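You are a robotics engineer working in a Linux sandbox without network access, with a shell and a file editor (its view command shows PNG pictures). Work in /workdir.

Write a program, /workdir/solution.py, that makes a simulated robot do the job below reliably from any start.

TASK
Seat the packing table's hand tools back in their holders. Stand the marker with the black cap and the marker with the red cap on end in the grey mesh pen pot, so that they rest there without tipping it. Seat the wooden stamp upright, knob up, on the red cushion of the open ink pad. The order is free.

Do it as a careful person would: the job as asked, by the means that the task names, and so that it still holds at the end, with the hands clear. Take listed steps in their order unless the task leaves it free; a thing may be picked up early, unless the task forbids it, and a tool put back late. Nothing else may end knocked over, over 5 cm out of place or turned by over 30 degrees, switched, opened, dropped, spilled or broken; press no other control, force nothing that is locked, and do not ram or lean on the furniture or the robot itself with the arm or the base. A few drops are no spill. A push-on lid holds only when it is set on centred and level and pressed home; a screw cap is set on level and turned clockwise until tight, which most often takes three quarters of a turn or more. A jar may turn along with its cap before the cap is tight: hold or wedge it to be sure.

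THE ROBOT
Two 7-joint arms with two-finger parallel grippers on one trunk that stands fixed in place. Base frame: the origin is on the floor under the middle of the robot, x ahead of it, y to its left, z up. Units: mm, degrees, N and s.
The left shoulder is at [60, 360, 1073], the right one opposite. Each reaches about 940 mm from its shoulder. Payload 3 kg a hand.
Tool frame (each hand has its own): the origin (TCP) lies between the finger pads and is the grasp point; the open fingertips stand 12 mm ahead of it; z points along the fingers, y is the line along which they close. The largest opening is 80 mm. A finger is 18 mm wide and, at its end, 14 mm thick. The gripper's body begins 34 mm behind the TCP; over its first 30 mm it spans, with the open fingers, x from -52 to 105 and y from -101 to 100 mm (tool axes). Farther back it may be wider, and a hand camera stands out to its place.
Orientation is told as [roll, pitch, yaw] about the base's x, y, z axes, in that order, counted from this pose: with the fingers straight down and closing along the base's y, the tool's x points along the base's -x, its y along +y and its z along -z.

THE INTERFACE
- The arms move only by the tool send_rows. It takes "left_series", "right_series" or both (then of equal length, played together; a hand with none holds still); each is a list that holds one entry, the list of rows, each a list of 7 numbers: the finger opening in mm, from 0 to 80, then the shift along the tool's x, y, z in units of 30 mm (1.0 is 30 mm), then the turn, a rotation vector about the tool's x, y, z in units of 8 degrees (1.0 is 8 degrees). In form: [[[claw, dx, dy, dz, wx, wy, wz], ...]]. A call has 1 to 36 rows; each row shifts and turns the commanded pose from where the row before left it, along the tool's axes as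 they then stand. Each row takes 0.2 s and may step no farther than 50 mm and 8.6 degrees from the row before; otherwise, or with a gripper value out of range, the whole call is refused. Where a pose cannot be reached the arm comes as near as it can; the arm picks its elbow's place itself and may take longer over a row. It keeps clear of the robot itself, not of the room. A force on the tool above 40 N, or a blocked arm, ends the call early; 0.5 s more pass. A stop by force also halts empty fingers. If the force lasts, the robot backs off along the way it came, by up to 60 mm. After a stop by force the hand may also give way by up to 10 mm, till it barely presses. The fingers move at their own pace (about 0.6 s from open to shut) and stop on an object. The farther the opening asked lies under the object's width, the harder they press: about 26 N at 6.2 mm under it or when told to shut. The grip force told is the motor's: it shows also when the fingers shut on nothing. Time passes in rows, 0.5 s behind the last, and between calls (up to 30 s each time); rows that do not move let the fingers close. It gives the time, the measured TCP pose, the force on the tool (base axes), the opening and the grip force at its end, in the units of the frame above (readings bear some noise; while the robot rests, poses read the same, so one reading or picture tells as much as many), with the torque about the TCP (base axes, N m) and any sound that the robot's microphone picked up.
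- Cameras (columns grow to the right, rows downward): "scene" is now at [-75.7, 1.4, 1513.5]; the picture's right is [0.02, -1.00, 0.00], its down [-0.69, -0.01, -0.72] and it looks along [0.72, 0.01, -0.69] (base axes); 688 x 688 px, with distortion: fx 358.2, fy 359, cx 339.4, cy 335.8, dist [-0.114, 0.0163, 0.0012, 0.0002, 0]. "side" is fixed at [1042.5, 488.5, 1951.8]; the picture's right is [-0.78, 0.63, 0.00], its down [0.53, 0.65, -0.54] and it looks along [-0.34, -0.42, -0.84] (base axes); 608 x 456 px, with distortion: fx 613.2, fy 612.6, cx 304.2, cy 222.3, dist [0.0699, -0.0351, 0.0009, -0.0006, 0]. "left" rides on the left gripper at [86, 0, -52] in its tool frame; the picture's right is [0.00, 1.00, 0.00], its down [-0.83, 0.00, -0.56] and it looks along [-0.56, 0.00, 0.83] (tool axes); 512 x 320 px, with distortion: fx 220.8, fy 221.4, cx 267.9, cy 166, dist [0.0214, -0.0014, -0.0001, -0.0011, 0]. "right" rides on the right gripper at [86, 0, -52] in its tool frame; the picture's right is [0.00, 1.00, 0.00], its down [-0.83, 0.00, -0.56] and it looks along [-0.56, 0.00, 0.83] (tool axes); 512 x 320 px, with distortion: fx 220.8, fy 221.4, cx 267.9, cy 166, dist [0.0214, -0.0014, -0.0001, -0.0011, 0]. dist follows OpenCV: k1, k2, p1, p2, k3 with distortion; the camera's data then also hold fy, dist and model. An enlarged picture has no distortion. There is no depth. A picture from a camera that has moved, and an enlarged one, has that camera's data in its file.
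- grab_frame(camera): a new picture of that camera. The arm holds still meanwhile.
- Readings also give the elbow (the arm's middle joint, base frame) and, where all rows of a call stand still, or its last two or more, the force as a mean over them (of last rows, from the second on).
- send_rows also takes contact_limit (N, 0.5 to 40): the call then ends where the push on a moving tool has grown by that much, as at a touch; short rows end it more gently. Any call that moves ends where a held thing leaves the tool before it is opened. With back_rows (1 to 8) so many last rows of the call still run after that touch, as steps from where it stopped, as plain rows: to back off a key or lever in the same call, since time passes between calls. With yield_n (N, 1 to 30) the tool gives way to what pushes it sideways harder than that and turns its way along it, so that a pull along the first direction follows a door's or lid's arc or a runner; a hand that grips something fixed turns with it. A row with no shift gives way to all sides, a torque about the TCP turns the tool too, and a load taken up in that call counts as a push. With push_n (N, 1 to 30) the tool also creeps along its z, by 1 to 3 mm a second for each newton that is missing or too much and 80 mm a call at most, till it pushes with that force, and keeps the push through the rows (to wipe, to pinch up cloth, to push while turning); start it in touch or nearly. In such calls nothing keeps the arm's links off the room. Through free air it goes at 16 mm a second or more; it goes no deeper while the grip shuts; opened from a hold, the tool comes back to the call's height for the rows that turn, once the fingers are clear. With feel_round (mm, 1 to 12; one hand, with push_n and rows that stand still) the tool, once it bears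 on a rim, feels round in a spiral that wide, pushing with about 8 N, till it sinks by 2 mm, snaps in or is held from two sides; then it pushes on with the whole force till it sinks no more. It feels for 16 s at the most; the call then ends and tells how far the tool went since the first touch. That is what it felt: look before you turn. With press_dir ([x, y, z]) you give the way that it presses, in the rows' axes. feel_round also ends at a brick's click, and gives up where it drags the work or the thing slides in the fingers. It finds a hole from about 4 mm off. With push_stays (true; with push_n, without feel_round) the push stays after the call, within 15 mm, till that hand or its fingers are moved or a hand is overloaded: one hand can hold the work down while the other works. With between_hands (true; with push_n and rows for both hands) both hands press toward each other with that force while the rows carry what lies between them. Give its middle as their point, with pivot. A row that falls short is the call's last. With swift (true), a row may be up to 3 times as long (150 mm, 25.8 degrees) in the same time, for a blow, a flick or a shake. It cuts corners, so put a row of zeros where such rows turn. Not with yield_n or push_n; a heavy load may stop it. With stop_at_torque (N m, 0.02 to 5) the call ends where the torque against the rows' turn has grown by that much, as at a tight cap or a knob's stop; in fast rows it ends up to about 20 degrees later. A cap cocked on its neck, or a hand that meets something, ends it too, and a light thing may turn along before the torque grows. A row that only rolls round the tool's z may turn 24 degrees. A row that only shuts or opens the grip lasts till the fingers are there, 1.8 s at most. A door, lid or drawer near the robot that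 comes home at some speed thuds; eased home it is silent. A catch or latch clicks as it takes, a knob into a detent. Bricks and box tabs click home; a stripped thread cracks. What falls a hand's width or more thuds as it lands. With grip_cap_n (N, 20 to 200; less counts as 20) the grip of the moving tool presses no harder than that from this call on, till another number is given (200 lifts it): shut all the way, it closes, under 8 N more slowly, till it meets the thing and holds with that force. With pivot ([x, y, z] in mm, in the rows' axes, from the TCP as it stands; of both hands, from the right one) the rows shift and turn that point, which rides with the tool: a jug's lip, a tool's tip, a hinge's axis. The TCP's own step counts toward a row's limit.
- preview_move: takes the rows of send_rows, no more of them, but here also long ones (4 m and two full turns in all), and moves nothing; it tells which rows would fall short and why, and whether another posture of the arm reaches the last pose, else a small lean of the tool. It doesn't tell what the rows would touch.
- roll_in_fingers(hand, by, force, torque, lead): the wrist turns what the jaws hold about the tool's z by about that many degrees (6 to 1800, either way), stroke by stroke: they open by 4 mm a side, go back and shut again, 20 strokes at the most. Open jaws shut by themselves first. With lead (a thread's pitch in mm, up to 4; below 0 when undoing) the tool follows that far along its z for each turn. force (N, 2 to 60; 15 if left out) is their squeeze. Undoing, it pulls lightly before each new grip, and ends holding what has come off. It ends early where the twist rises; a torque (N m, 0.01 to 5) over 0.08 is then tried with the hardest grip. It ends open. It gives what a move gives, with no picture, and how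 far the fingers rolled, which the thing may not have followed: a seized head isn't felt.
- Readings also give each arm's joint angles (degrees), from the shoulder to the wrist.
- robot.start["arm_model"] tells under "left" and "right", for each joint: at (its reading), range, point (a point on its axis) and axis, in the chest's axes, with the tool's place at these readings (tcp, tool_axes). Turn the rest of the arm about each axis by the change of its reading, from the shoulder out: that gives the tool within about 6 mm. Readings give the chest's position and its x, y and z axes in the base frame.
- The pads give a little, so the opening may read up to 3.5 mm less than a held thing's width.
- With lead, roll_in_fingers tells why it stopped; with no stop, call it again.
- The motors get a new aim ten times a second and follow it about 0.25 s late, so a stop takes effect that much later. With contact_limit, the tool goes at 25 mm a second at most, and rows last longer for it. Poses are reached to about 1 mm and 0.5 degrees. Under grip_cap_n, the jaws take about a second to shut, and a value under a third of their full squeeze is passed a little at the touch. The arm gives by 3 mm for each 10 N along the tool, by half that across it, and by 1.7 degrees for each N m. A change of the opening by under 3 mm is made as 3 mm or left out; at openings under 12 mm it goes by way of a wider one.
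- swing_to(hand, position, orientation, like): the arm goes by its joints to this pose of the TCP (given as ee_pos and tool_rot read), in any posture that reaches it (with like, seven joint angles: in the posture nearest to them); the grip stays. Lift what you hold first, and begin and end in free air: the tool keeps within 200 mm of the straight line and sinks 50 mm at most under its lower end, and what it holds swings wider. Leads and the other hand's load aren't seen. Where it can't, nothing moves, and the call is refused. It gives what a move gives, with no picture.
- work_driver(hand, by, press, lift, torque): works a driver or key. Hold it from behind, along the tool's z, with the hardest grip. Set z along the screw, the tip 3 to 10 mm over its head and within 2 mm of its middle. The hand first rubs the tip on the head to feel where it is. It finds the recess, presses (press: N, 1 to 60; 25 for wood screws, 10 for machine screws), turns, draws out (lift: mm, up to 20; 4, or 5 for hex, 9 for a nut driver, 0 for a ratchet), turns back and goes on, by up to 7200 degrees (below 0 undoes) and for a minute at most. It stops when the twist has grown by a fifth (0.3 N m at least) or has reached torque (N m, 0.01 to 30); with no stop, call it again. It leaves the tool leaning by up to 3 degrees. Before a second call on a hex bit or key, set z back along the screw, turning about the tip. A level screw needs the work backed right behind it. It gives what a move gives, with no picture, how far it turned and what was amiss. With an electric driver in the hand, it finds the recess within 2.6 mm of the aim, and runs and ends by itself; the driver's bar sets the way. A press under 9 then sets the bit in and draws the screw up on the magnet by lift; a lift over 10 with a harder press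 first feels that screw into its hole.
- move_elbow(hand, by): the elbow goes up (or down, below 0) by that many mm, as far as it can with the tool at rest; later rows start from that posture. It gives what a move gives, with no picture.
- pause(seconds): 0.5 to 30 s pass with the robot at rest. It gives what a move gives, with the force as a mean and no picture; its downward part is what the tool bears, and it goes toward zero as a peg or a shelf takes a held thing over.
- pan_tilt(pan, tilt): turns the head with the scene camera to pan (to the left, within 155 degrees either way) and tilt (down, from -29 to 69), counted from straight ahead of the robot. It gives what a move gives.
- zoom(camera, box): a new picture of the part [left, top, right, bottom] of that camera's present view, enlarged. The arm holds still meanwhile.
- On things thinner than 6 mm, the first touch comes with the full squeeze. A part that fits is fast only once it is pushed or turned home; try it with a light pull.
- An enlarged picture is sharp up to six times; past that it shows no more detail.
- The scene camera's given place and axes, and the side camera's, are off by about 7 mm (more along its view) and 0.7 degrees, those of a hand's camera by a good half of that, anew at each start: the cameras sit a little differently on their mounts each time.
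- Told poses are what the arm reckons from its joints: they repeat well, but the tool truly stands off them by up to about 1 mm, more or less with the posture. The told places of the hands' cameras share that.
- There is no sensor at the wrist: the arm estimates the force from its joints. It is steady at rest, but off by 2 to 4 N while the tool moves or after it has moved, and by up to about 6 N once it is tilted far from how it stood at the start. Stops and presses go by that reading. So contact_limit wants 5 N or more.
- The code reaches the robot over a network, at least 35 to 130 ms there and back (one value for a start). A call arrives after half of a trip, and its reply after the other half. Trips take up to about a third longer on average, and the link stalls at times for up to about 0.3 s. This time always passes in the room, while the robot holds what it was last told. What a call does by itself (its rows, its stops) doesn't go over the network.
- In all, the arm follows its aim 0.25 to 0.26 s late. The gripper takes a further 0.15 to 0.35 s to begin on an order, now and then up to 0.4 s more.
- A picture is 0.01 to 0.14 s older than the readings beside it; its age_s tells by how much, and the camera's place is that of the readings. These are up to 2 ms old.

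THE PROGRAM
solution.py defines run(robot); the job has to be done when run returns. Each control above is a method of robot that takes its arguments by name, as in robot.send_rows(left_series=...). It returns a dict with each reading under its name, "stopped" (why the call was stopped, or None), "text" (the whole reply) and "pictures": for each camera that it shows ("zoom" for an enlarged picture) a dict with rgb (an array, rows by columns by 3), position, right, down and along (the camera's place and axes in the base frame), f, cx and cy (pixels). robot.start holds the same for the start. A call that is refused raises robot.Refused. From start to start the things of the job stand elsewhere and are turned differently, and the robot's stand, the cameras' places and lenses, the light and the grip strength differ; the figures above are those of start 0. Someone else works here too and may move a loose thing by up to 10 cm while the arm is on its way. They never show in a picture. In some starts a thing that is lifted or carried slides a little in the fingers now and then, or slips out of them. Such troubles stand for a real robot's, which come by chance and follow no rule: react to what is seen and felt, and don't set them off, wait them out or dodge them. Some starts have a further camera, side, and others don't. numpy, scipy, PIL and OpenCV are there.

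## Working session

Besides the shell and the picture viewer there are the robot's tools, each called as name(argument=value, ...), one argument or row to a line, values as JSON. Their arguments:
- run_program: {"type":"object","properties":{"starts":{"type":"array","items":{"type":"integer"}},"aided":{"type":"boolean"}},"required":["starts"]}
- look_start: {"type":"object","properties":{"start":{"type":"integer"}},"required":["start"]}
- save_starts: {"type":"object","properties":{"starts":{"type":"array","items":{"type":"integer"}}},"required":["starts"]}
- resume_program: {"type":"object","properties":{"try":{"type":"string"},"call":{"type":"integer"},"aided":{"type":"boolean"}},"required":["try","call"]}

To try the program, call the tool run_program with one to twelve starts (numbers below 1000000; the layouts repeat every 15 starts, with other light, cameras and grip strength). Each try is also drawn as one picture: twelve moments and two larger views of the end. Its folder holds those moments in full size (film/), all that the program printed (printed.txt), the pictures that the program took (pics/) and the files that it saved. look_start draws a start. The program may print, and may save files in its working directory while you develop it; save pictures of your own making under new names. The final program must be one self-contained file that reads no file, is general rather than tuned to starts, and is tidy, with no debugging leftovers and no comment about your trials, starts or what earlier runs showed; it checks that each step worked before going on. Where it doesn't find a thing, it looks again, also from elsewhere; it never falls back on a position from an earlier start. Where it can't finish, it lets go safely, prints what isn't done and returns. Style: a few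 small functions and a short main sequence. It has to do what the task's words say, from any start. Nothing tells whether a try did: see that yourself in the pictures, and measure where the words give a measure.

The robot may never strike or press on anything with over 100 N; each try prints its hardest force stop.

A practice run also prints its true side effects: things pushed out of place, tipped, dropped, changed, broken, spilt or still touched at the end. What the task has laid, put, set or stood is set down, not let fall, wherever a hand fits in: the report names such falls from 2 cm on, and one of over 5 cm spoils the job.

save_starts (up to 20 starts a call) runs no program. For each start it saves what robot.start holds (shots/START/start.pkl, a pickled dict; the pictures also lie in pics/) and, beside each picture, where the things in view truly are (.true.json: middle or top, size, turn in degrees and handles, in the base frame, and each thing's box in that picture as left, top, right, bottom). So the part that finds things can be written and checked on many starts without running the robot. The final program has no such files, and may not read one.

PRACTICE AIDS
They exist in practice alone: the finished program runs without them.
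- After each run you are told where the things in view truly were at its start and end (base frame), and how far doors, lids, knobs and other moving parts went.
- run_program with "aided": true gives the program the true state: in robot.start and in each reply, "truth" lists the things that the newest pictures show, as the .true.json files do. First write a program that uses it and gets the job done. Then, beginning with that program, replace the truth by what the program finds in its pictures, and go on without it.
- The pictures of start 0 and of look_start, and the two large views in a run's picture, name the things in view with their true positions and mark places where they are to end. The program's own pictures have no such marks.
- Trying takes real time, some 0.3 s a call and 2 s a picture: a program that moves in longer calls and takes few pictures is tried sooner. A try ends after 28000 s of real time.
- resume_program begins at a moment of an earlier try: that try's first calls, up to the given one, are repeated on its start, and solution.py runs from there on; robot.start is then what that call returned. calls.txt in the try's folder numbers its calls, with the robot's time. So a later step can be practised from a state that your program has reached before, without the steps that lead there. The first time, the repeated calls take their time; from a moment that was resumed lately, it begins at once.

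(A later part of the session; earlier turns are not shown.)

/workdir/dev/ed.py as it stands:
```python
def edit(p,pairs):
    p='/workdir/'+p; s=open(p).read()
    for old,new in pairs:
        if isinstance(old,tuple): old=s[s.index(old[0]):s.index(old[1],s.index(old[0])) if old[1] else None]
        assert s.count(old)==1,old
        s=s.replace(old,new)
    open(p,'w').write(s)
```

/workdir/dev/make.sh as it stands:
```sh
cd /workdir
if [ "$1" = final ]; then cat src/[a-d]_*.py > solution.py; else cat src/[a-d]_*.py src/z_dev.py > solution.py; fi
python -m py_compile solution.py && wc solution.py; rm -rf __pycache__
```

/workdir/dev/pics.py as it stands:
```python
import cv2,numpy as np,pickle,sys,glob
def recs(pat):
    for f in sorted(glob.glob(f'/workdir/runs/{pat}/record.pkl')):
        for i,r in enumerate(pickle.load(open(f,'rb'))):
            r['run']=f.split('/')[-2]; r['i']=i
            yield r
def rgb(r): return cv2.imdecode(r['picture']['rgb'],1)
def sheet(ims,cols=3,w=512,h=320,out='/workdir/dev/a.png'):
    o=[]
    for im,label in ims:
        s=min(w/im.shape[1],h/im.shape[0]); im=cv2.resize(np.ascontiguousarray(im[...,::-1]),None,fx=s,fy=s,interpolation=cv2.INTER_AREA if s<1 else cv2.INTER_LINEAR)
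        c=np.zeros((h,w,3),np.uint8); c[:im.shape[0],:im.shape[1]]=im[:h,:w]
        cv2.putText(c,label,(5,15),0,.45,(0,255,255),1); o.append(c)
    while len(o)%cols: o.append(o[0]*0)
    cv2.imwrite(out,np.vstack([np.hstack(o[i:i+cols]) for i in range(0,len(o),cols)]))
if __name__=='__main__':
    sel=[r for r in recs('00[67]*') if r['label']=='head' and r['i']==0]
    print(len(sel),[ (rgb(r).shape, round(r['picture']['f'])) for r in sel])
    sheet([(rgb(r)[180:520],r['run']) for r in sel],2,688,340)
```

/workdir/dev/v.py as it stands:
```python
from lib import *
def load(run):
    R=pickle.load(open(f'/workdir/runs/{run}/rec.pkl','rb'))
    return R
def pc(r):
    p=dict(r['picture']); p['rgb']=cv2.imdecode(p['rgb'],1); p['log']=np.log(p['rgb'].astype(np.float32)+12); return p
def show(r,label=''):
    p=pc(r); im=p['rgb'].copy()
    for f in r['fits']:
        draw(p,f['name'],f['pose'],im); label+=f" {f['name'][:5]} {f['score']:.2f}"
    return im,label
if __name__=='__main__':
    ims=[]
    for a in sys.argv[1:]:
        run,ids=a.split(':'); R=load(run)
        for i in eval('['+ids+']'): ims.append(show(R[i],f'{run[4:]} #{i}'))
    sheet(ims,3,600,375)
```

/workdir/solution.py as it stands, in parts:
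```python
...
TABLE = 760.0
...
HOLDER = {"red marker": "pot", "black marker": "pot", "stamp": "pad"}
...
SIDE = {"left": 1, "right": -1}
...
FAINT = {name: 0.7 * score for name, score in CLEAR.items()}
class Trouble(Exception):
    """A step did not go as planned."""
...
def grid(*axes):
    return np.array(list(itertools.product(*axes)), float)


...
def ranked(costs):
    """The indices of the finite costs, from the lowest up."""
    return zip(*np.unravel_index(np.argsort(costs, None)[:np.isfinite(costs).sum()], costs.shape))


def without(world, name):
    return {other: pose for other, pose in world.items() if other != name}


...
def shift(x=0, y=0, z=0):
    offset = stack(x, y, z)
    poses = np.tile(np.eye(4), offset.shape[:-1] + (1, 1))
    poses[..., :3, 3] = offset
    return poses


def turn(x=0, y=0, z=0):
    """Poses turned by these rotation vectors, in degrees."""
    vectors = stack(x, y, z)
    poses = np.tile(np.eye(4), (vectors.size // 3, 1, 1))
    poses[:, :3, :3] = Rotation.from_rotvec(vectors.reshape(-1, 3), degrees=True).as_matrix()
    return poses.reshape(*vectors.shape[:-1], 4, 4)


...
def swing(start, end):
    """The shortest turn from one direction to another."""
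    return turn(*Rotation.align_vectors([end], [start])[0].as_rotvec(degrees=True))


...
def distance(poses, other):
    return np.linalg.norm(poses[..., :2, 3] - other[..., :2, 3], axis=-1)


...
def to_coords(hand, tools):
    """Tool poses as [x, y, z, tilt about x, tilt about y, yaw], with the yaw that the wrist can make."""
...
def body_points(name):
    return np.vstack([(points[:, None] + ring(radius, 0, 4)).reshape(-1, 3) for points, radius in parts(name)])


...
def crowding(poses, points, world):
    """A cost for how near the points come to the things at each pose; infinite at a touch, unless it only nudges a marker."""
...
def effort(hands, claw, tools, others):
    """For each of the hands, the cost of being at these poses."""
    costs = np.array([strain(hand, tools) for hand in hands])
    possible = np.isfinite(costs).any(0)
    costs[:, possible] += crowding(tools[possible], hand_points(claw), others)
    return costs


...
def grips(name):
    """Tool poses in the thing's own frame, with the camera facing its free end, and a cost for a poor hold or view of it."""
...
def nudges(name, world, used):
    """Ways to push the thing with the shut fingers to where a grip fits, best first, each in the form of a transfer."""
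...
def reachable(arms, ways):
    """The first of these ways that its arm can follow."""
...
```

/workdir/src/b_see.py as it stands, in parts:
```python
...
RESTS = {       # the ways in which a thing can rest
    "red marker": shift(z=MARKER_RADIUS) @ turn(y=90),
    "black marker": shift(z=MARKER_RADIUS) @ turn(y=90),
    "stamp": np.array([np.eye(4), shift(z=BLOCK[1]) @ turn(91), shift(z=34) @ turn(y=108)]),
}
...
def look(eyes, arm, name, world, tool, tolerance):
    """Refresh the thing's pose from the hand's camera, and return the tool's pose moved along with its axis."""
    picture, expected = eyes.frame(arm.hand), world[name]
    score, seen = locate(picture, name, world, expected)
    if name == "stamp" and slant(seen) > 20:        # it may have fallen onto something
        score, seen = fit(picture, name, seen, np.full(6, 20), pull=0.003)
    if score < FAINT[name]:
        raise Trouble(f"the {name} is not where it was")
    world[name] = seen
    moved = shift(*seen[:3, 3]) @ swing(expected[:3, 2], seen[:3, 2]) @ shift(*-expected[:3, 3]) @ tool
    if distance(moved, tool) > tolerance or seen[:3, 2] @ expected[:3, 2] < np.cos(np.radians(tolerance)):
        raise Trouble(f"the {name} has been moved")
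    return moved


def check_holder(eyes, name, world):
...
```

run_program(
  starts=[20,22,23,26,27,28,31,33],
  aided=true,
)

```text
start 20: the program ran to its end; ended at 279 s after 186 calls; force stops 0; side effects: none; picture: runs/015_start20/film.png
truly, at the start (base frame, mm): marker pen middle [726.0, 147.0, 769.0], turned 171.0 degrees; pen pot top [665.0, -289.0, 764.0], turned 96.0 degrees; marker pen middle [691.0, -389.0, 769.0], turned 176.0 degrees; inspection stamp middle [595.0, -446.0, 798.0], turned 17.0 degrees; ink pad top [619.0, 246.0, 774.0], turned -25.0 degrees; pen pot middle [665.0, -289.0, 809.0], turned 96.0 degrees; ink pad middle [634.0, 279.0, 768.0], turned -25.0 degrees
truly, at the end (base frame, mm): marker pen middle [688.0, -292.0, 831.0], turned 140.0 degrees; pen pot top [665.0, -289.0, 764.0], turned 96.0 degrees; marker pen middle [652.0, -282.0, 831.0], turned -27.0 degrees; inspection stamp middle [615.0, 243.0, 812.0], turned -23.0 degrees; ink pad top [620.0, 246.0, 774.0], turned -25.0 degrees; pen pot middle [665.0, -289.0, 809.0], turned 96.0 degrees
truly, parts that move: top drawer slides from 0 (shut) to 315 (open) mm: 0 at the start, 0 to 0 on the way, 0 at the end; check scale tare button slides from 0 (shut) to 2 (open) mm: -0 at the start, -0 to -0 on the way, -0 at the end; second drawer slides from 0 (shut) to 315 (open) mm: 0 at the start, 0 to 0 on the way, 0 at the end
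black marker right seat; stamp right seat; red marker right lay; Looking again: the red marker slipped out
red marker right lay; red marker right seat; Done: both markers stand in the pot and the stamp sits on the pad.

start 22: the program ran to its end; ended at 388 s after 251 calls; force stops 0; side effects: none; picture: runs/015_start22/film.png
truly, at the start (base frame, mm): marker pen middle [762.0, 40.0, 769.0], turned -154.0 degrees; pen pot top [794.0, -146.0, 764.0], turned -175.0 degrees; marker pen middle [650.0, -184.0, 769.0], turned 30.0 degrees; inspection stamp middle [648.0, -384.0, 798.0], turned -132.0 degrees; ink pad top [661.0, 279.0, 774.0], turned -123.0 degrees; ink pad middle [691.0, 259.0, 768.0], turned -123.0 degrees; pen pot middle [794.0, -146.0, 809.0], turned -175.0 degrees
truly, at the end (base frame, mm): marker pen middle [784.0, -153.0, 831.0], turned 47.0 degrees; pen pot top [795.0, -148.0, 764.0], turned -175.0 degrees; marker pen middle [812.0, -147.0, 831.0], turned 83.0 degrees; inspection stamp middle [660.0, 273.0, 812.0], turned -118.0 degrees; ink pad top [660.0, 279.0, 774.0], turned -123.0 degrees
truly, parts that move: top drawer slides from 0 (shut) to 315 (open) mm: 0 at the start, 0 to 0 on the way, 0 at the end; check scale tare button slides from 0 (shut) to 2 (open) mm: -0 at the start, -0 to -0 on the way, -0 at the end; second drawer slides from 0 (shut) to 315 (open) mm: 0 at the start, 0 to 0 on the way, 0 at the end
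stamp right seat; Setting the stamp down anew: there is no place for the stamp as it is held
Setting the stamp down anew: there is no place for the stamp as it is held
Setting the stamp down anew: there is no place for the stamp as it is held
stamp left seat; red marker left seat; Looking again: the red marker has been moved
red marker left seat; Looking again: the red marker slipped out
red marker right lay; red marker right seat; black marker left seat; Looking again: the black marker slipped out
black marker right seat; Done: both markers stand in the pot and the stamp sits on the pad.

start 23: the program ran to its end; ended at 330 s after 207 calls; force stops 0; side effects: none; picture: runs/015_start23/film.png
truly, at the start (base frame, mm): marker pen middle [614.0, 71.0, 769.0], turned 98.0 degrees; pen pot top [773.0, -31.0, 764.0], turned 140.0 degrees; marker pen middle [641.0, -168.0, 769.0], turned -21.0 degrees; inspection stamp middle [808.0, -443.0, 798.0], turned 101.0 degrees; ink pad top [736.0, 255.0, 774.0], turned -155.0 degrees; ink pad middle [751.0, 222.0, 768.0], turned -155.0 degrees; pen pot middle [773.0, -31.0, 809.0], turned 140.0 degrees
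truly, at the end (base frame, mm): marker pen middle [758.0, -32.0, 831.0], turned 23.0 degrees; pen pot top [773.0, -31.0, 764.0], turned 140.0 degrees; marker pen middle [792.0, -35.0, 831.0], turned 71.0 degrees; inspection stamp middle [735.0, 255.0, 812.0], turned 26.0 degrees; ink pad top [736.0, 255.0, 774.0], turned -155.0 degrees
truly, parts that move: top drawer slides from 0 (shut) to 315 (open) mm: 0 at the start, 0 to 0 on the way, 0 at the end; check scale tare button slides from 0 (shut) to 2 (open) mm: -0 at the start, -0 to -0 on the way, -0 at the end
stamp right lay; stamp left seat; red marker right seat; black marker right lay; Looking again: the black marker slipped out
black marker left lay; black marker right seat; Done: both markers stand in the pot and the stamp sits on the pad.

start 26: the program ran to its end; ended at 333 s after 219 calls; force stops 0; side effects: none; picture: runs/015_start26/film.png
truly, at the start (base frame, mm): marker pen middle [662.0, 37.0, 769.0], turned 158.0 degrees; pen pot top [682.0, -75.0, 764.0], turned 147.0 degrees; marker pen middle [713.0, -307.0, 769.0], turned -75.0 degrees; inspection stamp middle [760.0, -424.0, 798.0], turned 133.0 degrees; ink pad top [665.0, 278.0, 774.0], turned -166.0 degrees; ink pad middle [674.0, 243.0, 768.0], turned -166.0 degrees; pen pot middle [682.0, -75.0, 809.0], turned 147.0 degrees; gold label sticker middle [895.0, 365.0, 760.0], turned -90.0 degrees; blue and white tea cup middle [968.0, 243.0, 794.0], turned 25.0 degrees; gold label sticker middle [895.0, 405.0, 760.0], turned -90.0 degrees; blue and white tea cup middle [966.0, 143.0, 794.0], turned 51.0 degrees; gold label sticker middle [935.0, 365.0, 760.0], turned -90.0 degrees; sticker backing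 card middle [935.0, 385.0, 760.0], turned -90.0 degrees; gold label sticker middle [935.0, 405.0, 760.0], turned -90.0 degrees; blue and white tea cup middle [958.0, 48.0, 794.0], turned -51.0 degrees; check scale tare button middle [896.0, 490.0, 779.0], slid to -0.0 (shut 0.0, open 2.0)
truly, at the end (base frame, mm): marker pen middle [702.0, -78.0, 831.0], turned 92.0 degrees; pen pot top [682.0, -75.0, 764.0], turned 147.0 degrees; marker pen middle [667.0, -75.0, 831.0], turned -18.0 degrees; inspection stamp middle [665.0, 278.0, 812.0], turned -165.0 degrees; ink pad top [665.0, 278.0, 774.0], turned -166.0 degrees
truly, parts that move: check scale tare button slides from 0 (shut) to 2 (open) mm: -0 at the start, -0 to -0 on the way, -0 at the end; top drawer slides from 0 (shut) to 315 (open) mm: 0 at the start, 0 to 0 on the way, 0 at the end; second drawer slides from 0 (shut) to 315 (open) mm: 0 at the start, 0 to 0 on the way, 0 at the end
stamp right seat; Setting the stamp down anew: there is no place for the stamp as it is held
Setting the stamp down anew: there is no place for the stamp as it is held
Setting the stamp down anew: there is no place for the stamp as it is held
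stamp left seat; black marker right seat; Looking again: the black marker slipped out
black marker right seat; red marker right lay; red marker left seat; Done: both markers stand in the pot and the stamp sits on the pad.

start 27: the program ran to its end; ended at 321 s after 208 calls; force stops 0; side effects: none; picture: runs/015_start27/film.png
truly, at the start (base frame, mm): marker pen middle [652.0, 155.0, 769.0], turned 44.0 degrees; pen pot top [785.0, 10.0, 764.0], turned -74.0 degrees; marker pen middle [662.0, -217.0, 769.0], turned 178.0 degrees; inspection stamp middle [704.0, -342.0, 798.0], turned 75.0 degrees; ink pad top [727.0, 282.0, 774.0], turned -27.0 degrees; ink pad middle [744.0, 314.0, 768.0], turned -27.0 degrees; pen pot middle [785.0, 10.0, 809.0], turned -74.0 degrees
truly, at the end (base frame, mm): marker pen middle [802.0, 8.0, 831.0], turned 31.0 degrees; pen pot top [785.0, 10.0, 764.0], turned -74.0 degrees; marker pen middle [771.0, 9.0, 831.0], turned 2.0 degrees; inspection stamp middle [724.0, 276.0, 812.0], turned 152.0 degrees; ink pad top [728.0, 282.0, 774.0], turned -27.0 degrees
truly, parts that move: top drawer slides from 0 (shut) to 315 (open) mm: 0 at the start, 0 to 0 on the way, 0 at the end; second drawer slides from 0 (shut) to 315 (open) mm: 0 at the start, 0 to 0 on the way, 0 at the end
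black marker left seat; Looking again: the black marker slipped out
stamp right lay; stamp left seat; black marker left lay; black marker right seat; red marker left seat; Done: both markers stand in the pot and the stamp sits on the pad.

start 28: the program ran to its end; ended at 275 s after 180 calls; force stops 0; side effects: none; picture: runs/015_start28/film.png
truly, at the start (base frame, mm): marker pen middle [679.0, 34.0, 769.0], turned -125.0 degrees; pen pot top [796.0, -5.0, 764.0], turned -20.0 degrees; marker pen middle [690.0, -265.0, 769.0], turned -1.0 degrees; inspection stamp middle [793.0, -438.0, 798.0], turned -18.0 degrees; ink pad top [767.0, 196.0, 774.0], turned 2.0 degrees; ink pad middle [766.0, 232.0, 768.0], turned 2.0 degrees; pen pot middle [796.0, -5.0, 809.0], turned -20.0 degrees
truly, at the end (base frame, mm): marker pen middle [813.0, -2.0, 831.0], turned -56.0 degrees; pen pot top [796.0, -5.0, 764.0], turned -20.0 degrees; marker pen middle [780.0, -1.0, 831.0], turned -7.0 degrees; inspection stamp middle [764.0, 196.0, 812.0], turned 2.0 degrees; ink pad top [767.0, 196.0, 774.0], turned 2.0 degrees
truly, parts that move: check scale tare button slides from 0 (shut) to 2 (open) mm: -0 at the start, -0 to -0 on the way, -0 at the end; top drawer slides from 0 (shut) to 315 (open) mm: 0 at the start, 0 to 0 on the way, 0 at the end; second drawer slides from 0 (shut) to 315 (open) mm: 0 at the start, 0 to 0 on the way, 0 at the end
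stamp right lay; stamp left seat; black marker left seat; Looking again: the black marker is not where it was
black marker left seat; red marker left seat; Done: both markers stand in the pot and the stamp sits on the pad.

start 31: the program ran to its end; ended at 267 s after 177 calls; force stops 0; side effects: none; picture: runs/015_start31/film.png
truly, at the start (base frame, mm): marker pen middle [754.0, 178.0, 769.0], turned -169.0 degrees; pen pot top [853.0, 55.0, 764.0], turned -2.0 degrees; marker pen middle [718.0, -151.0, 769.0], turned 153.0 degrees; inspection stamp middle [838.0, -307.0, 798.0], turned -95.0 degrees; ink pad top [694.0, 279.0, 774.0], turned -81.0 degrees; ink pad middle [730.0, 285.0, 768.0], turned -81.0 degrees; pen pot middle [853.0, 55.0, 809.0], turned -2.0 degrees
truly, at the end (base frame, mm): marker pen middle [870.0, 54.0, 831.0], turned -25.0 degrees; pen pot top [853.0, 55.0, 764.0], turned -2.0 degrees; marker pen middle [841.0, 45.0, 831.0], turned 89.0 degrees; inspection stamp middle [694.0, 276.0, 812.0], turned -85.0 degrees; ink pad top [695.0, 278.0, 774.0], turned -81.0 degrees
truly, parts that move: top drawer slides from 0 (shut) to 315 (open) mm: 0 at the start, 0 to 0 on the way, 0 at the end; second drawer slides from 0 (shut) to 315 (open) mm: 0 at the start, 0 to 0 on the way, 0 at the end; check scale tare button slides from 0 (shut) to 2 (open) mm: -0 at the start, -0 to -0 on the way, -0 at the end
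black marker left seat; stamp right lay; stamp left seat; red marker left seat; Looking again: the red marker has been moved
red marker right seat; Done: both markers stand in the pot and the stamp sits on the pad.

start 33: the program ran to its end; ended at 579 s after 368 calls; force stops 0; side effects: none; picture: runs/015_start33/film.png
truly, at the start (base frame, mm): marker pen middle [654.0, 78.0, 769.0], turned 18.0 degrees; pen pot top [667.0, -18.0, 764.0], turned 82.0 degrees; marker pen middle [615.0, -293.0, 769.0], turned -98.0 degrees; inspection stamp middle [802.0, -442.0, 798.0], turned 165.0 degrees; ink pad top [675.0, 225.0, 774.0], turned -38.0 degrees; pen pot middle [667.0, -18.0, 809.0], turned 82.0 degrees; ink pad middle [697.0, 254.0, 768.0], turned -38.0 degrees
truly, at the end (base frame, mm): marker pen middle [683.0, -22.0, 831.0], turned 60.0 degrees; pen pot top [667.0, -18.0, 764.0], turned 82.0 degrees; marker pen middle [640.0, -21.0, 831.0], turned 42.0 degrees; inspection stamp middle [670.0, 226.0, 812.0], turned 141.0 degrees; ink pad top [675.0, 225.0, 774.0], turned -38.0 degrees
truly, parts that move: top drawer slides from 0 (shut) to 315 (open) mm: 0 at the start, 0 to 0 on the way, 0 at the end; second drawer slides from 0 (shut) to 315 (open) mm: 0 at the start, 0 to 0 on the way, 0 at the end
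black marker right seat; Looking again: the black marker slipped out
stamp right seat; Looking again: the stamp is not where it was
stamp right seat; Looking again: the stamp is not where it was
stamp right seat; Looking again: the stamp is not where it was
stamp right seat; Looking again: the stamp is not where it was
black marker right seat; Looking again: the black marker slipped out
black marker right seat; red marker right seat; Looking again: the red marker slipped out
red marker right seat; Looking again: the red marker slipped out
red marker right lay; Looking again: the red marker slipped out
red marker right lay; stamp right lay; stamp left seat; red marker right seat; Done: both markers stand in the pot and the stamp sits on the pad.
```

```bash
cd /workdir; python dev/slips.py '015*'; grep -n -A12 "STEP stamp" runs/015_start33/log.txt | cut -c1-220 | head -60; echo; grep -n -B8 "is not where" runs/015_start28/log.txt | cut -c1-220; echo; grep -n -A26 "STEP stamp right" runs/015_start22/log.txt | cut -c1-220
```

```text
015_start20
  ok   black marker final w 19.5 pitch 45 dt 17.9
  ok   stamp        final w 15.6 pitch -30 dt 16.7
  SLIP red marker   relay w 15.6 pitch 0 dt 1.6 row 6/23 from [ 740. -394.  773.] at [ 764. -370.  898.] -> ([718.0, -393.0, 769.0], 90)
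  ok   red marker   relay w 15.6 pitch -0 dt 10.4
  ok   red marker   final w 19.1 pitch 45 dt 22.2
015_start22
  ok   stamp        final w 15.5 pitch -30 dt 20.9
  ok   stamp        final w 15.3 pitch -15 dt 10.3
  SLIP red marker   final w 16.0 pitch 45 dt 1.9 row 4/28 from [ 628. -247.  777.] at [ 629. -213.  814.] -> ([678.0, -221.0, 769.0], 90)
  ok   red marker   relay w 15.5 pitch 0 dt 8.1
  ok   red marker   final w 16.0 pitch 45 dt 18.5
  SLIP black marker final w 19.5 pitch 45 dt 5.6 row 23/30 from [715.  20. 776.] at [714. -50. 894.] -> ([769.0, -30.0, 769.0], 90)
  ok   black marker final w 15.8 pitch 45 dt 19.7
015_start23
  ok   stamp        relay w 15.4 pitch -30 dt 12.7
  ok   stamp        final w 15.4 pitch -15 dt 13.4
  ok   red marker   final w 16.1 pitch 45 dt 17.7
  SLIP black marker relay w 19.1 pitch 0 dt 2.3 row 6/20 from [606. 120. 773.] at [636.  78. 799.] -> ([664.0, 56.0, 769.0], 90)
  ok   black marker relay w 19.1 pitch 0 dt 8.4
  ok   black marker final w 19.6 pitch 45 dt 19.4
015_start26
  ok   stamp        final w 15.6 pitch -30 dt 22.6
  ok   stamp        final w 15.0 pitch -15 dt 10.2
  SLIP black marker final w 19.4 pitch 45 dt 3.8 row 14/24 from [615.  55. 775.] at [741.  26. 888.] -> ([751.0, 52.0, 769.0], 90)
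  ok   black marker final w 18.4 pitch 40 dt 15.9
  ok   red marker   relay w 15.6 pitch -0 dt 8.6
  ok   red marker   final w 15.8 pitch 45 dt 19.2
015_start27
  SLIP black marker final w 16.1 pitch 45 dt 3.3 row 12/22 from [615. 121. 775.] at [728. 113. 874.] -> ([735.0, 109.0, 769.0], 90)
  ok   stamp        relay w 15.3 pitch -15 dt 10.5
  ok   stamp        final w 15.6 pitch -30 dt 14.1
  ok   black marker relay w 17.9 pitch -0 dt 10.9
  ok   black marker final w 18.5 pitch 45 dt 18.2
  ok   red marker   final w 19.5 pitch 45 dt 23.1
015_start28 no slips in 4
015_start31 no slips in 4
015_start33
  SLIP black marker final w 15.6 pitch 45 dt 1.7 row 4/23 from [607.  66. 777.] at [626.  84. 850.] -> ([651.0, 51.0, 769.0], 90)
  SLIP black marker final w 16.0 pitch 45 dt 2.9 row 10/24 from [606.  63. 776.] at [674. 110. 878.] -> ([674.0, 113.0, 769.0], 90)
  ok   black marker final w 16.0 pitch 44 dt 17.4
  SLIP red marker   final w 19.4 pitch 45 dt 1.9 row 5/32 from [ 608. -341.  776.] at [ 670. -340.  819.] -> ([639.0, -294.0, 769.0], 90)
  SLIP red marker   final w 18.6 pitch 45 dt 6.3 row 26/30 from [ 637. -343.  775.] at [708. -80. 983.] -> ([770.0, -148.0, 769.0], 90)
  SLIP red marker   relay w 16.0 pitch -0 dt 1.5 row 5/6 from [ 752. -132.  773.] at [ 691. -193.  800.] -> ([756.0, -160.0, 769.0], 90)
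  ok   red marker   relay w 16.9 pitch 0 dt 7.0
  ok   stamp        relay w 14.2 pitch -30 dt 15.1
  ok   stamp        final w 15.4 pitch -15 dt 11.8
  ok   red marker   final w 15.8 pitch 45 dt 20.0
67:PRINT STEP stamp right final [ 796. -441.  803.   15.  -26.   30.] [668. 224. 817.   4. -30.   7.]
68-   send_rows right 14  t 100.8 [737.7, -473.5, 920.4] [0.1, -30.0, 29.6] w 52.1 [-10.  27.  -1. 110.  46.  27. -79.]  
69-    fit #34 right f=221 stamp 0.47 [ 799. -442.  798.] slant 0 err [-3.  0. -0.]
70-   send_rows right 2  t 103.8 [797.3, -443.1, 920.7] [0.1, -30.0, 29.7] w 52.1 [ -6.  35.  -2.  97.  41.  29. -70.]  
71-   send_rows right 6 8 t 108.3 [797.6, -442.5, 842.9] [-0.1, -30.3, 29.5] w 52.1 [ -8.  44.   2.  95.  45.  22. -76.]  
72-    fit #35 right f=221 stamp 0.29 [ 800. -442.  798.] slant 0 err [-2.  0. -0.]
73-PRINT Looking again: the stamp is not where it was
74-   send_rows right 6  t 111.4 [798.0, -441.7, 1030.3] [-0.1, -30.3, 29.4] w 52.1 [ -5.  26.  -5.  96.  34.  38. -61.]  
75-   send_rows right 1  t 112.8 [798.0, -441.9, 1029.8] [-0.1, -30.3, 29.4] w 80.0 [ -5.  26.  -5.  96.  34.  38. -61.]  
76-   swing_to right 0  t 115.4 [429.3, -469.5, 1130.0] [-0.2, -12.0, 40.1] w 80.0 [-14. -35.  -6. 145.   7.  64. -62.]  
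77-    fit #38 scene f=1366 carton 0.47 [ 865. -332.  760.] slant 0 err 
78-    fit #39 scene f=2723 pad 0.77 [670. 224. 774.] slant 0 err [-5. -1.  0.]
79-    fit #40 scene f=2648 pot 0.63 [666. -19. 809.] slant 0 err 
--
84:PRINT STEP stamp right final [ 796. -441.  803.    8.  -29.   15.] [668. 224. 817.  -4. -30.  -8.]
85-   send_rows right 14  t 128.1 [729.3, -457.9, 919.3] [0.3, -30.0, 14.6] w 52.1 [-12.  26.   5. 116.  39.  14. -58.]  
86-    fit #44 right f=221 stamp 0.39 [ 797. -441.  798.] slant 0 err [-5.  1. -0.]
87-   send_rows right 2  t 130.4 [796.1, -442.1, 918.0] [-0.2, -29.8, 14.9] w 52.1 [ -6.  34.   0. 101.  32.  19. -49.]  
88-   send_rows right 6 8 t 134.0 [796.0, -441.7, 843.1] [0.1, -30.2, 15.1] w 52.1 [-10.  43.   6.  99.  35.  12. -54.]  
89-    fit #45 right f=221 stamp 0.25 [ 798. -441.  798.] slant 0 err [-4.  1. -0.]
90-PRINT Looking again: the stamp is not where it was
91-   send_rows right 6  t 137.2 [796.4, -442.5, 1028.7] [0.1, -30.0, 15.0] w 52.1 [ -5.  25.  -3. 100.  25.  30. -41.]  
92-   send_rows right 1  t 138.4 [796.5, -442.2, 1029.1] [0.1, -30.1, 15.1] w 80.0 [ -5.  25.  -3. 100.  25.  29. -41.]  
93-   swing_to right 0  t 141.0 [429.9, -469.9, 1129.8] [-0.4, -12.0, 40.0] w 80.0 [-13. -35.  -7. 145.   7.  63. -62.]  
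94-    fit #48 scene f=1366 carton 0.46 [ 865. -331.  760.] slant 0 err 
95-    fit #49 scene f=2723 pad 0.77 [670. 223. 774.] slant 0 err [-5. -2.  0.]
96-    fit #50 scene f=2648 pot 0.62 [666. -19. 809.] slant 0 err 
--
101:PRINT STEP stamp right final [ 796. -441.  803.   15.  -26.   29.] [669. 223. 817.   4. -30.   7.]
102-   send_rows right 14  t 153.7 [735.6, -473.5, 918.3] [0.4, -30.0, 29.4] w 52.1 [-10.  27.  -1. 110.  47.  27. -80.]  
103-    fit #54 right f=221 stamp 0.45 [ 799. -442.  798.] slant 0 err [-3. -0. -0.]
104-   send_rows right 2  t 155.8 [797.6, -442.8, 917.8] [0.0, -29.7, 29.7] w 52.1 [ -5.  36.  -2.  97.  41.  29. -70.]  
105-   send_rows right 6 8 t 159.4 [798.6, -441.6, 842.8] [0.0, -30.2, 29.3] w 52.1 [ -8.  44.   2.  95.  45.  23. -76.]  
106-    fit #55 right f=221 stamp 0.29 [ 800. -442.  798.] slant 0 err [-2. -0. -0.]
107-PRINT Looking again: the stamp is not where it was
108-   send_rows right 6  t 162.7 [798.3, -442.3, 1029.8] [0.0, -30.1, 29.2] w 52.1 [ -4.  26.  -5.  96.  34.  38. -60.]  
109-   send_rows right 1  t 163.9 [798.3, -442.0, 1030.0] [0.0, -30.2, 29.2] w 80.0 [ -4.  26.  -5.  96.  34.  38. -60.]  
110-   swing_to right 0  t 166.5 [429.3, -470.4, 1130.0] [0.0, -12.2, 40.0] w 80.0 [-14. -35.  -6. 145.   8.  64. -62.]  
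111-    fit #58 scene f=1366 carton 0.46 [ 865. -332.  760.] slant 0 err 
112-    fit #59 scene f=2726 pad 0.78 [670. 224. 774.] slant 0 err [-5. -1.  0.]
113-    fit #60 scene f=2645 pot 0.64 [666. -19. 809.] slant 0 err 
--
118:PRINT STEP stamp right final [ 796. -440.  803.    8.  -29.   15.] [668. 224. 817.  -4. -30.  -8.]
119-   send_rows right 14  t 179.0 [729.7, -457.8, 919.0] [0.0, -29.8, 14.9] w 52.1 [-12.  26.   5. 116.  38.  14. -58.]  
120-    fit #64 right f=221 stamp 0.41 [ 798. -442.  798.] slant 0 err [-4.  0. -0.]
121-   send_rows right 2  t 181.2 [795.8, -442.4, 918.5] [0.0, -29.9, 15.0] w 52.1 [ -6.  34.   1. 101.  32.  19. -49.]  
122-   send_rows right 6 8 t 184.9 [797.1, -442.4, 842.6] [-0.1, -30.1, 15.0] w 52.1 [-10.  43.   6.  99.  34.  12. -54.]  
123-    fit #65 right f=221 stamp 0.24 [ 798. -444.  798.] slant 0 err [-4. -2. -0.]
124-PRINT Looking again: the stamp is not where it was
125-   send_rows right 6  t 187.6 [796.4, -442.5, 1029.7] [-0.1, -30.0, 14.9] w 52.1 [ -4.  25.  -3. 100.  25.  30. -41.]  
126-   send_rows right 1  t 189.1 [797.6, -442.5, 1029.9] [-0.1, -30.0, 15.0] w 80.0 [ -4.  25.  -3. 100.  25.  30. -41.]  
127-   swing_to right 0  t 191.6 [429.7, -470.0, 1129.7] [0.0, -12.2, 40.1] w 80.0 [-13. -35.  -7. 145.   7.  64. -62.]  
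128-    fit #68 scene f=1366 carton 0.47 [ 865. -332.  760.] slant 0 err 
129-    fit #69 scene f=2723 pad 0.77 [670. 224. 774.] slant 0 err [-5. -1.  0.]
130-    fit #70 scene f=2648 pot 0.62 [666. -19. 809.] slant 0 err 
--
276:PRINT STEP stamp right relay [ 796. -440.  803.   -8.  -29.  -15.] [654. 121. 803. -15. -26. -30.]
277-   send_rows right 16  t 436.0 [729.2, -420.5, 919.1] [0.0, -29.6, -15.3] w 52.1 [ -5.  25.  -2. 119. -26.   7.  33.]  
278-    fit #138 right f=221 stamp 0.43 [ 798. -440.  798.] slant 0 err [-4.  2. -0.]
279-   send_rows right 2  t 438.3 [795.3, -440.8, 919.2] [0.1, -29.8, -15.3] w 52.1 [-10.  34.   2. 104. -22.  14.  27.]  

96-    fit #47 scene f=2728 black marker 0.73 [679.  35. 769.] slant 90 err [0. 1. 0.]
97-SURVEY {'carton': ([869.0, -380.0, 760.0], 0), 'pad': ([766.0, 196.0, 760.0], 0), 'pot': ([798.0, -3.0, 809.0], 0), 'stamp': ([761.0, 197.0, 812.0], 0), 'red marker': ([691.0, -261.0, 769.0], 90), 'black marker': ([67
98-PRINT STEP black marker left final [ 650.   -5.  776.   37.  -26. -126.] [810.   3. 880. -39. -23. -60.]
99-   send_rows left 25  t 148.8 [621.7, -46.0, 868.4] [0.3, 45.0, -125.4] w 37.6 [ 24.  51.  32.  82. -69.  82. -47.]  
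100-    fit #48 left f=221 black marker 0.71 [678.  32. 769.] slant 90 err [-1. -2.  0.]
101-   send_rows left 2  t 150.6 [650.6, -7.9, 868.8] [-0.1, 45.2, -126.1] w 37.6 [ 20.  49.  30.  85. -70.  78. -50.]  
102-   send_rows left 4 8 t 153.3 [649.7, -8.1, 816.0] [0.0, 45.2, -126.0] w 37.6 [ 22.  54.  28.  83. -72.  76. -47.]  
103-    fit #49 left f=221 black marker 0.29 [618.  28. 769.] slant 90 err [-43.  77.   0.]
104:PRINT Looking again: the black marker is not where it was

45:PRINT STEP stamp right final [ 647. -382.  803.   16.  -25.   33.] [661. 277. 817.  20. -22.  42.]
46-   send_rows right 10  t 66.0 [588.9, -419.0, 919.5] [0.0, -29.8, 32.6] w 51.9 [  3.   7.  -8. 139.  64.  21. -96.]  
47-    fit #24 right f=221 stamp 0.57 [ 647. -384.  798.] slant 0 err [-1. -0. -0.]
48-   send_rows right 2  t 68.1 [645.0, -384.4, 918.6] [-0.1, -29.8, 32.7] w 51.9 [  6.  14.  -7. 130.  61.  20. -88.]  
49-   send_rows right 6 8 t 71.8 [645.4, -385.2, 843.1] [0.2, -30.3, 32.6] w 51.9 [   1.   25.   -1.  126.   77.   17. -106.]  
50-    fit #25 right f=221 stamp 0.43 [ 648. -384.  798.] slant 0 err [ 0. -0. -0.]
51-   send_rows right 1  t 73.9 [647.6, -385.5, 842.4] [-0.2, -29.9, 32.8] w 51.9 [   1.   25.   -1.  125.   77.   16. -105.]  
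52-   send_rows right 3 8 t 76.1 [647.1, -384.0, 802.8] [0.2, -30.1, 32.2] w 51.9 [  -1.   31.    1.  122.   85.   15. -114.]  
53-   send_rows right 1  t 77.7 [647.1, -383.9, 802.6] [0.2, -30.1, 32.2] w 15.5 [  -1.   31.    1.  122.   85.   15. -114.]  
54-   send_rows right 31  t 84.8 [659.9, 278.0, 831.2] [-0.1, -30.1, 42.2] w 15.4 [ 61.  75. -28.  48.  35.  32.  -7.]  
55-    fit #26 right f=221 stamp HELD 0.39 [662. 280. 826.] slant 4 err [ 2.  2. -3.]
56-   send_rows right 1  t 86.6 [659.9, 278.1, 831.7] [-0.1, -30.1, 42.2] w 15.4 [ 61.  75. -28.  48.  35.  32.  -7.]  
57-PRINT Setting the stamp down anew: there is no place for the stamp as it is held
58-   send_rows right 1  t 87.4 [659.9, 278.1, 831.7] [-0.1, -30.1, 42.2] w 15.4 [ 61.  75. -28.  48.  35.  32.  -7.]  
59-PRINT Setting the stamp down anew: there is no place for the stamp as it is held
60-   send_rows right 1  t 88.3 [659.9, 278.1, 831.7] [-0.1, -30.1, 42.2] w 15.4 [ 61.  75. -28.  48.  35.  32.  -7.]  
61-PRINT Setting the stamp down anew: there is no place for the stamp as it is held
62-   send_rows right 9  t 90.9 [658.4, 117.9, 826.7] [1.9, -26.9, 46.2] w 15.4 [ 53.  50. -15.  90.  46.  19. -42.]  
63-    fit #27 right f=221 stamp HELD 0.41 [658. 117. 823.] slant 4 err [ 0. -0. -1.]
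64-   send_rows right 3  t 93.5 [660.6, 121.2, 826.3] [1.1, -30.9, 50.2] w 15.4 [ 50.  50. -10.  90.  51.  15. -52.]  
65-   send_rows right 1  t 94.3 [660.4, 121.4, 826.3] [1.0, -30.9, 50.3] w 15.3 [ 50.  50. -10.  90.  51.  15. -52.]  
66-   send_rows right 2 6 t 95.8 [660.1, 120.2, 805.2] [1.0, -30.9, 49.8] w 15.3 [ 49.  53.  -9.  88.  52.  13. -53.]  
67-   send_rows right 10 6 t 97.4 [660.1, 120.3, 801.8] [1.1, -30.9, 49.7] w 15.3 [ 48.  53.  -8.  88.  52.  13. -53.] stopped in row 5 (right hand): the force on the tool changed by as much as was asked; the  
68-   send_rows right 1  t 98.6 [660.1, 120.3, 801.7] [1.1, -30.9, 49.7] w 52.4 [ 48.  53.  -8.  88.  52.  13. -53.]  
69-   send_rows right 7  t 100.7 [659.5, 120.6, 1029.7] [1.1, -30.8, 49.7] w 52.4 [ 59.  31. -24.  93.  36.  31. -35.]  
70-   send_rows right 1  t 101.9 [659.6, 120.6, 1030.0] [1.1, -30.8, 49.7] w 79.9 [ 59.  31. -24.  93.  36.  31. -35.]  
71-   swing_to right 0  t 104.8 [429.7, -469.9, 1130.3] [0.1, -12.2, 39.9] w 79.9 [-13. -35.  -7. 145.   7.  64. -62.]  
```

```bash
cd /workdir/dev; python v.py 015_start33:34,35,45,65 015_start22:25,26 015_start28:48,49 015_start22:27; ls -t *.png | head -1; cat lib.py | head -50
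```

```text
a.png
import os
os.environ['OMP_NUM_THREADS']='1'; os.environ['OPENBLAS_NUM_THREADS']='1'
import sys,time; sys.path.insert(0,'/workdir/dev')
from pics import *
exec(open('/workdir/src/a_head.py').read()); exec(open('/workdir/src/b_see.py').read())
np.set_printoptions(suppress=True,linewidth=200,precision=1)
def pic(r):
    p=dict(r['picture']); p['rgb']=rgb(r)
    for k in ('position','right','down','along'): p[k]=np.array(p[k],float)
    p['log']=np.log(p['rgb'].astype(np.float32)+12)
    return p
def truths(name,truth):
    key={"pot":"pen pot","pad":"ink pad","stamp":"inspection stamp"}.get(name,"marker pen")
    return [t for t in truth if t["name"]==key and ("top" if name in("pad","pot") else "centre") in t]
def tposes(name,truth):
    out=[]
    for t in truths(name,truth):
        if name=='pad': out.append(shift(*t["top"][:2],TABLE)@turn(z=t["yaw"]))
        elif name=='pot': out.append(shift(*t["top"][:2],TABLE))
        elif name=='stamp':
            if t['tilt']>50: out+=[shift(*t['centre'])@turn(z=t['yaw']+a)@turn(90)@shift(z=-38.5) for a in (0,180)]
            else: out.append(shift(*t['centre'])@turn(z=t['yaw'])@shift(z=-38.5))
        else: out+=[shift(*t['centre'])@turn(z=t['yaw'])@turn(y=90-u*t['tilt']) for u in ((1,-1) if t['tilt']>1 else (1,))]
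    return out
def draw(p,name,pose,im=None,col=(0,255,0)):
    im=p['rgb'].copy() if im is None else im
    M=PROBES[name]; P=apply(pose,M[:,:3]); n=M[:,3:6]@pose[:3,:3].T
    f=(unit(p['position']-P)*n).sum(1); ok=(f>=M[:,9])&(f<=M[:,10])
    for u,v in project(p,P[ok]):
        if abs(u)<5000 and abs(v)<5000: cv2.circle(im,(int(round(u*4)),int(round(v*4))),4,col,-1,cv2.LINE_AA,2)
    return im
def crop(p,im,point,mm):
    u,v=project(p,np.array(point)); r=int(mm*p['f']/np.linalg.norm(point-p['position']))
    return cv2.getRectSubPix(im,(2*r,2*r),(float(u),float(v)))
CAL=pickle.load(open('/workdir/dev/cal.pkl','rb'))
def cpic(r):
    p=pic(r)
    if (r['run'],r['camera']) in CAL: p['position']=p['position']-r['tool'][:3,:3]@CAL[r['run'],r['camera']]
    return p
```

View /workdir/dev/a.png

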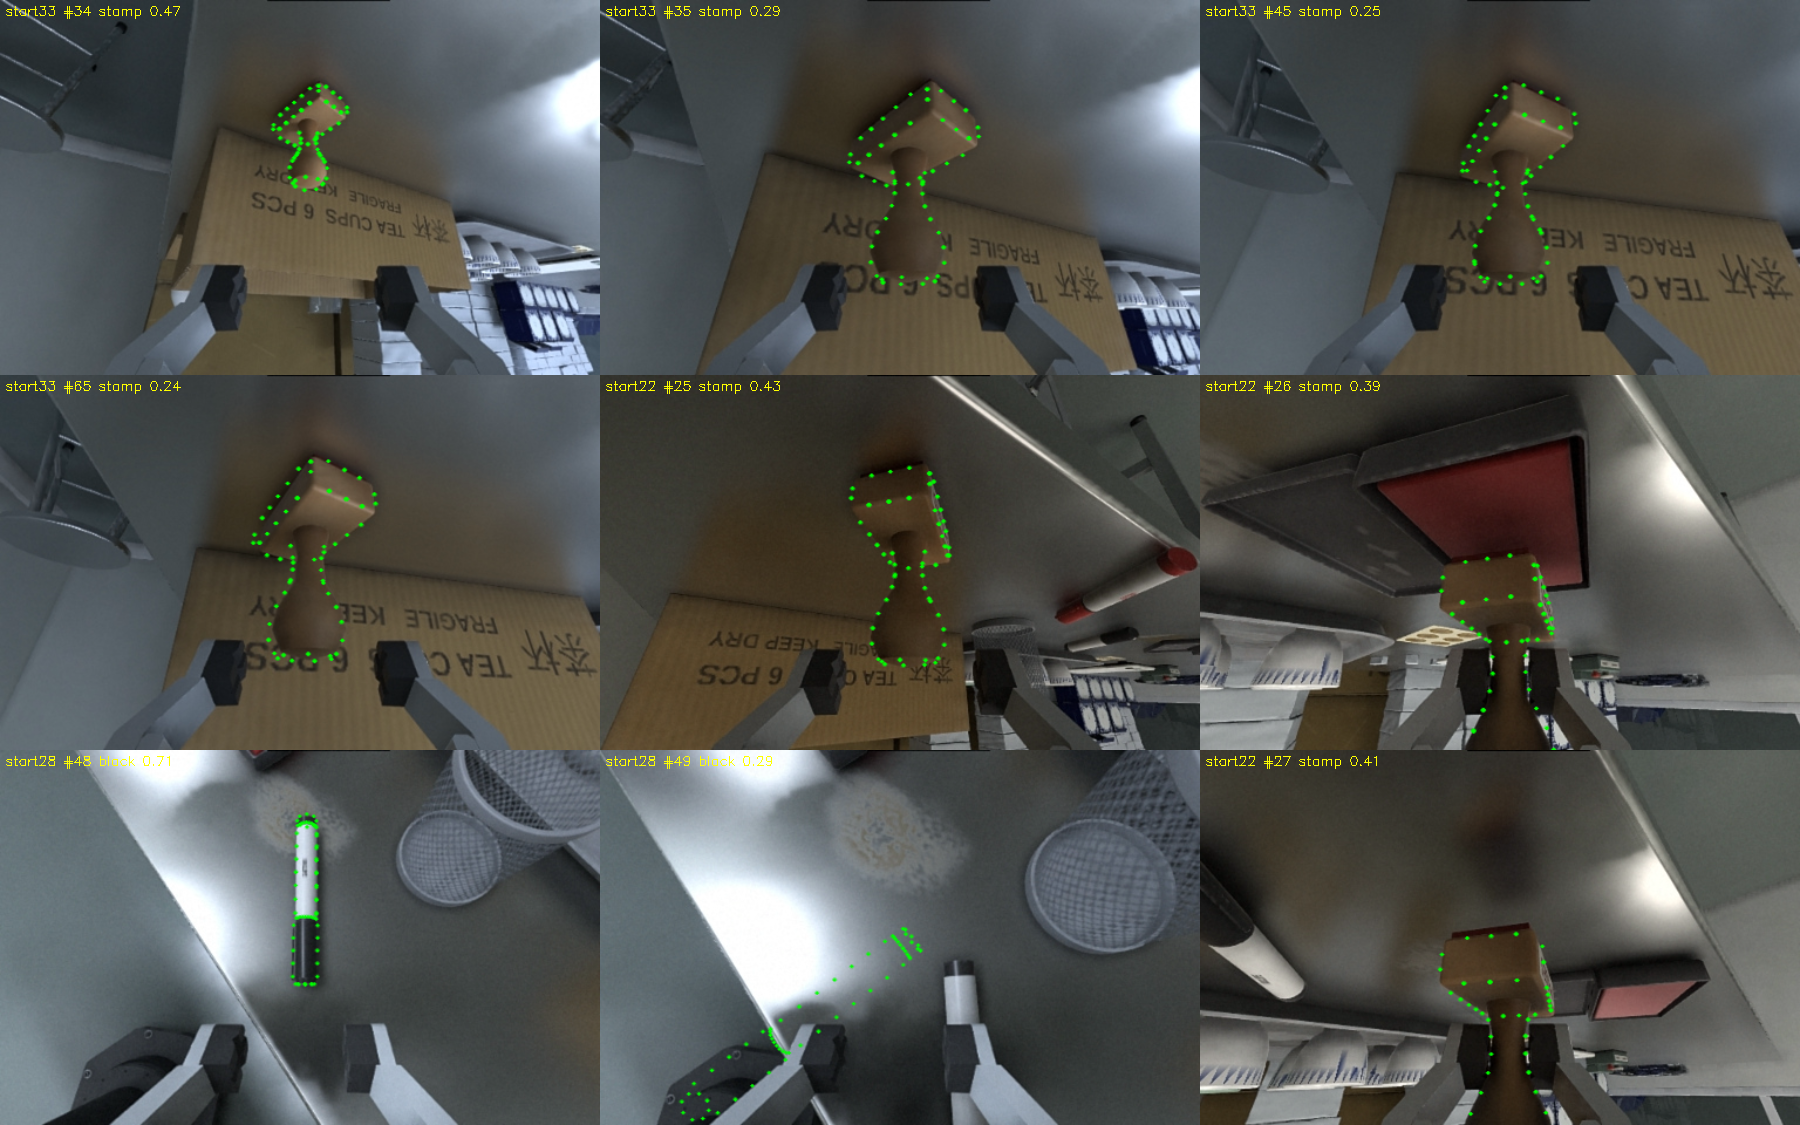

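```bash
cd /workdir/dev; cat > /tmp/e.py <<'EOF'
import sys; sys.path.insert(0,'/workdir/dev')
from ed import edit
edit('src/b_see.py',[
(("""    if score < FAINT[name]:
        raise Trouble(f"the {name} is not where it was")""","    return moved"),
"""    moved = shift(*seen[:3, 3]) @ swing(expected[:3, 2], seen[:3, 2]) @ shift(*-expected[:3, 3]) @ tool
    turned = np.degrees(np.linalg.norm(seen[:3, 2] - expected[:3, 2]))
    if score < FAINT[name] / 2 or max(distance(moved, tool), turned) > tolerance:
        raise Trouble(f"the {name} is not where it was")
    world[name] = seen
"""),
])
EOF
python /tmp/e.py
cat > exp_nudge.py <<'EOF'


# ---- EXPERIMENT: lay the stamp on its side, nudge each thing once, and take lying things askew
_next, PHASE = next_step, []
def next_step(arms, world, used):
    global SKEWS, spots, seats
    k = len(PHASE); PHASE.append(0)
    if k == 0:
        others, holds = without(world, "stamp"), grips("stamp")[0]
        x, y, spin = grid(range(-130, -60, 30), range(-240, 241, 40), range(0, 360, 30)).T
        rest = RESTS["stamp"][1 + int(world["pot"][0, 3]) % 2 * 0]
        poses = shift(others["carton"][0, 3] + x, y, TABLE) @ turn(z=spin) @ rest
        poses = poses[crowding(shift(z=2) @ poses, body_points("stamp"), others) < 1]
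        picks, places = world["stamp"] @ holds, poses @ holds[:, None]
        costs = effort(SIDE, 52, picks, others)[..., None] + effort(SIDE, 52, places, others)
        ways = ((list(SIDE)[h], to_coords(list(SIDE)[h], picks[g]), to_coords(list(SIDE)[h], places[g, t]), "lay") for h, g, t in ranked(costs))
        if way := reachable(arms, ways): return "stamp", *way
    if k in (1, 2, 3):
        name = list(HOLDER)[k - 1]
        if way := reachable(arms, nudges(name, world, used[name])): return name, *way
    SKEWS = np.array([30, -30]) if k in (4, 5, 6) else np.array([0, 30, -30])
    return _next(arms, world, used)
EOF
cd ..; sh dev/make.sh; cat dev/exp_nudge.py >> solution.py
```

```text
  975  6260 48838 solution.py
```

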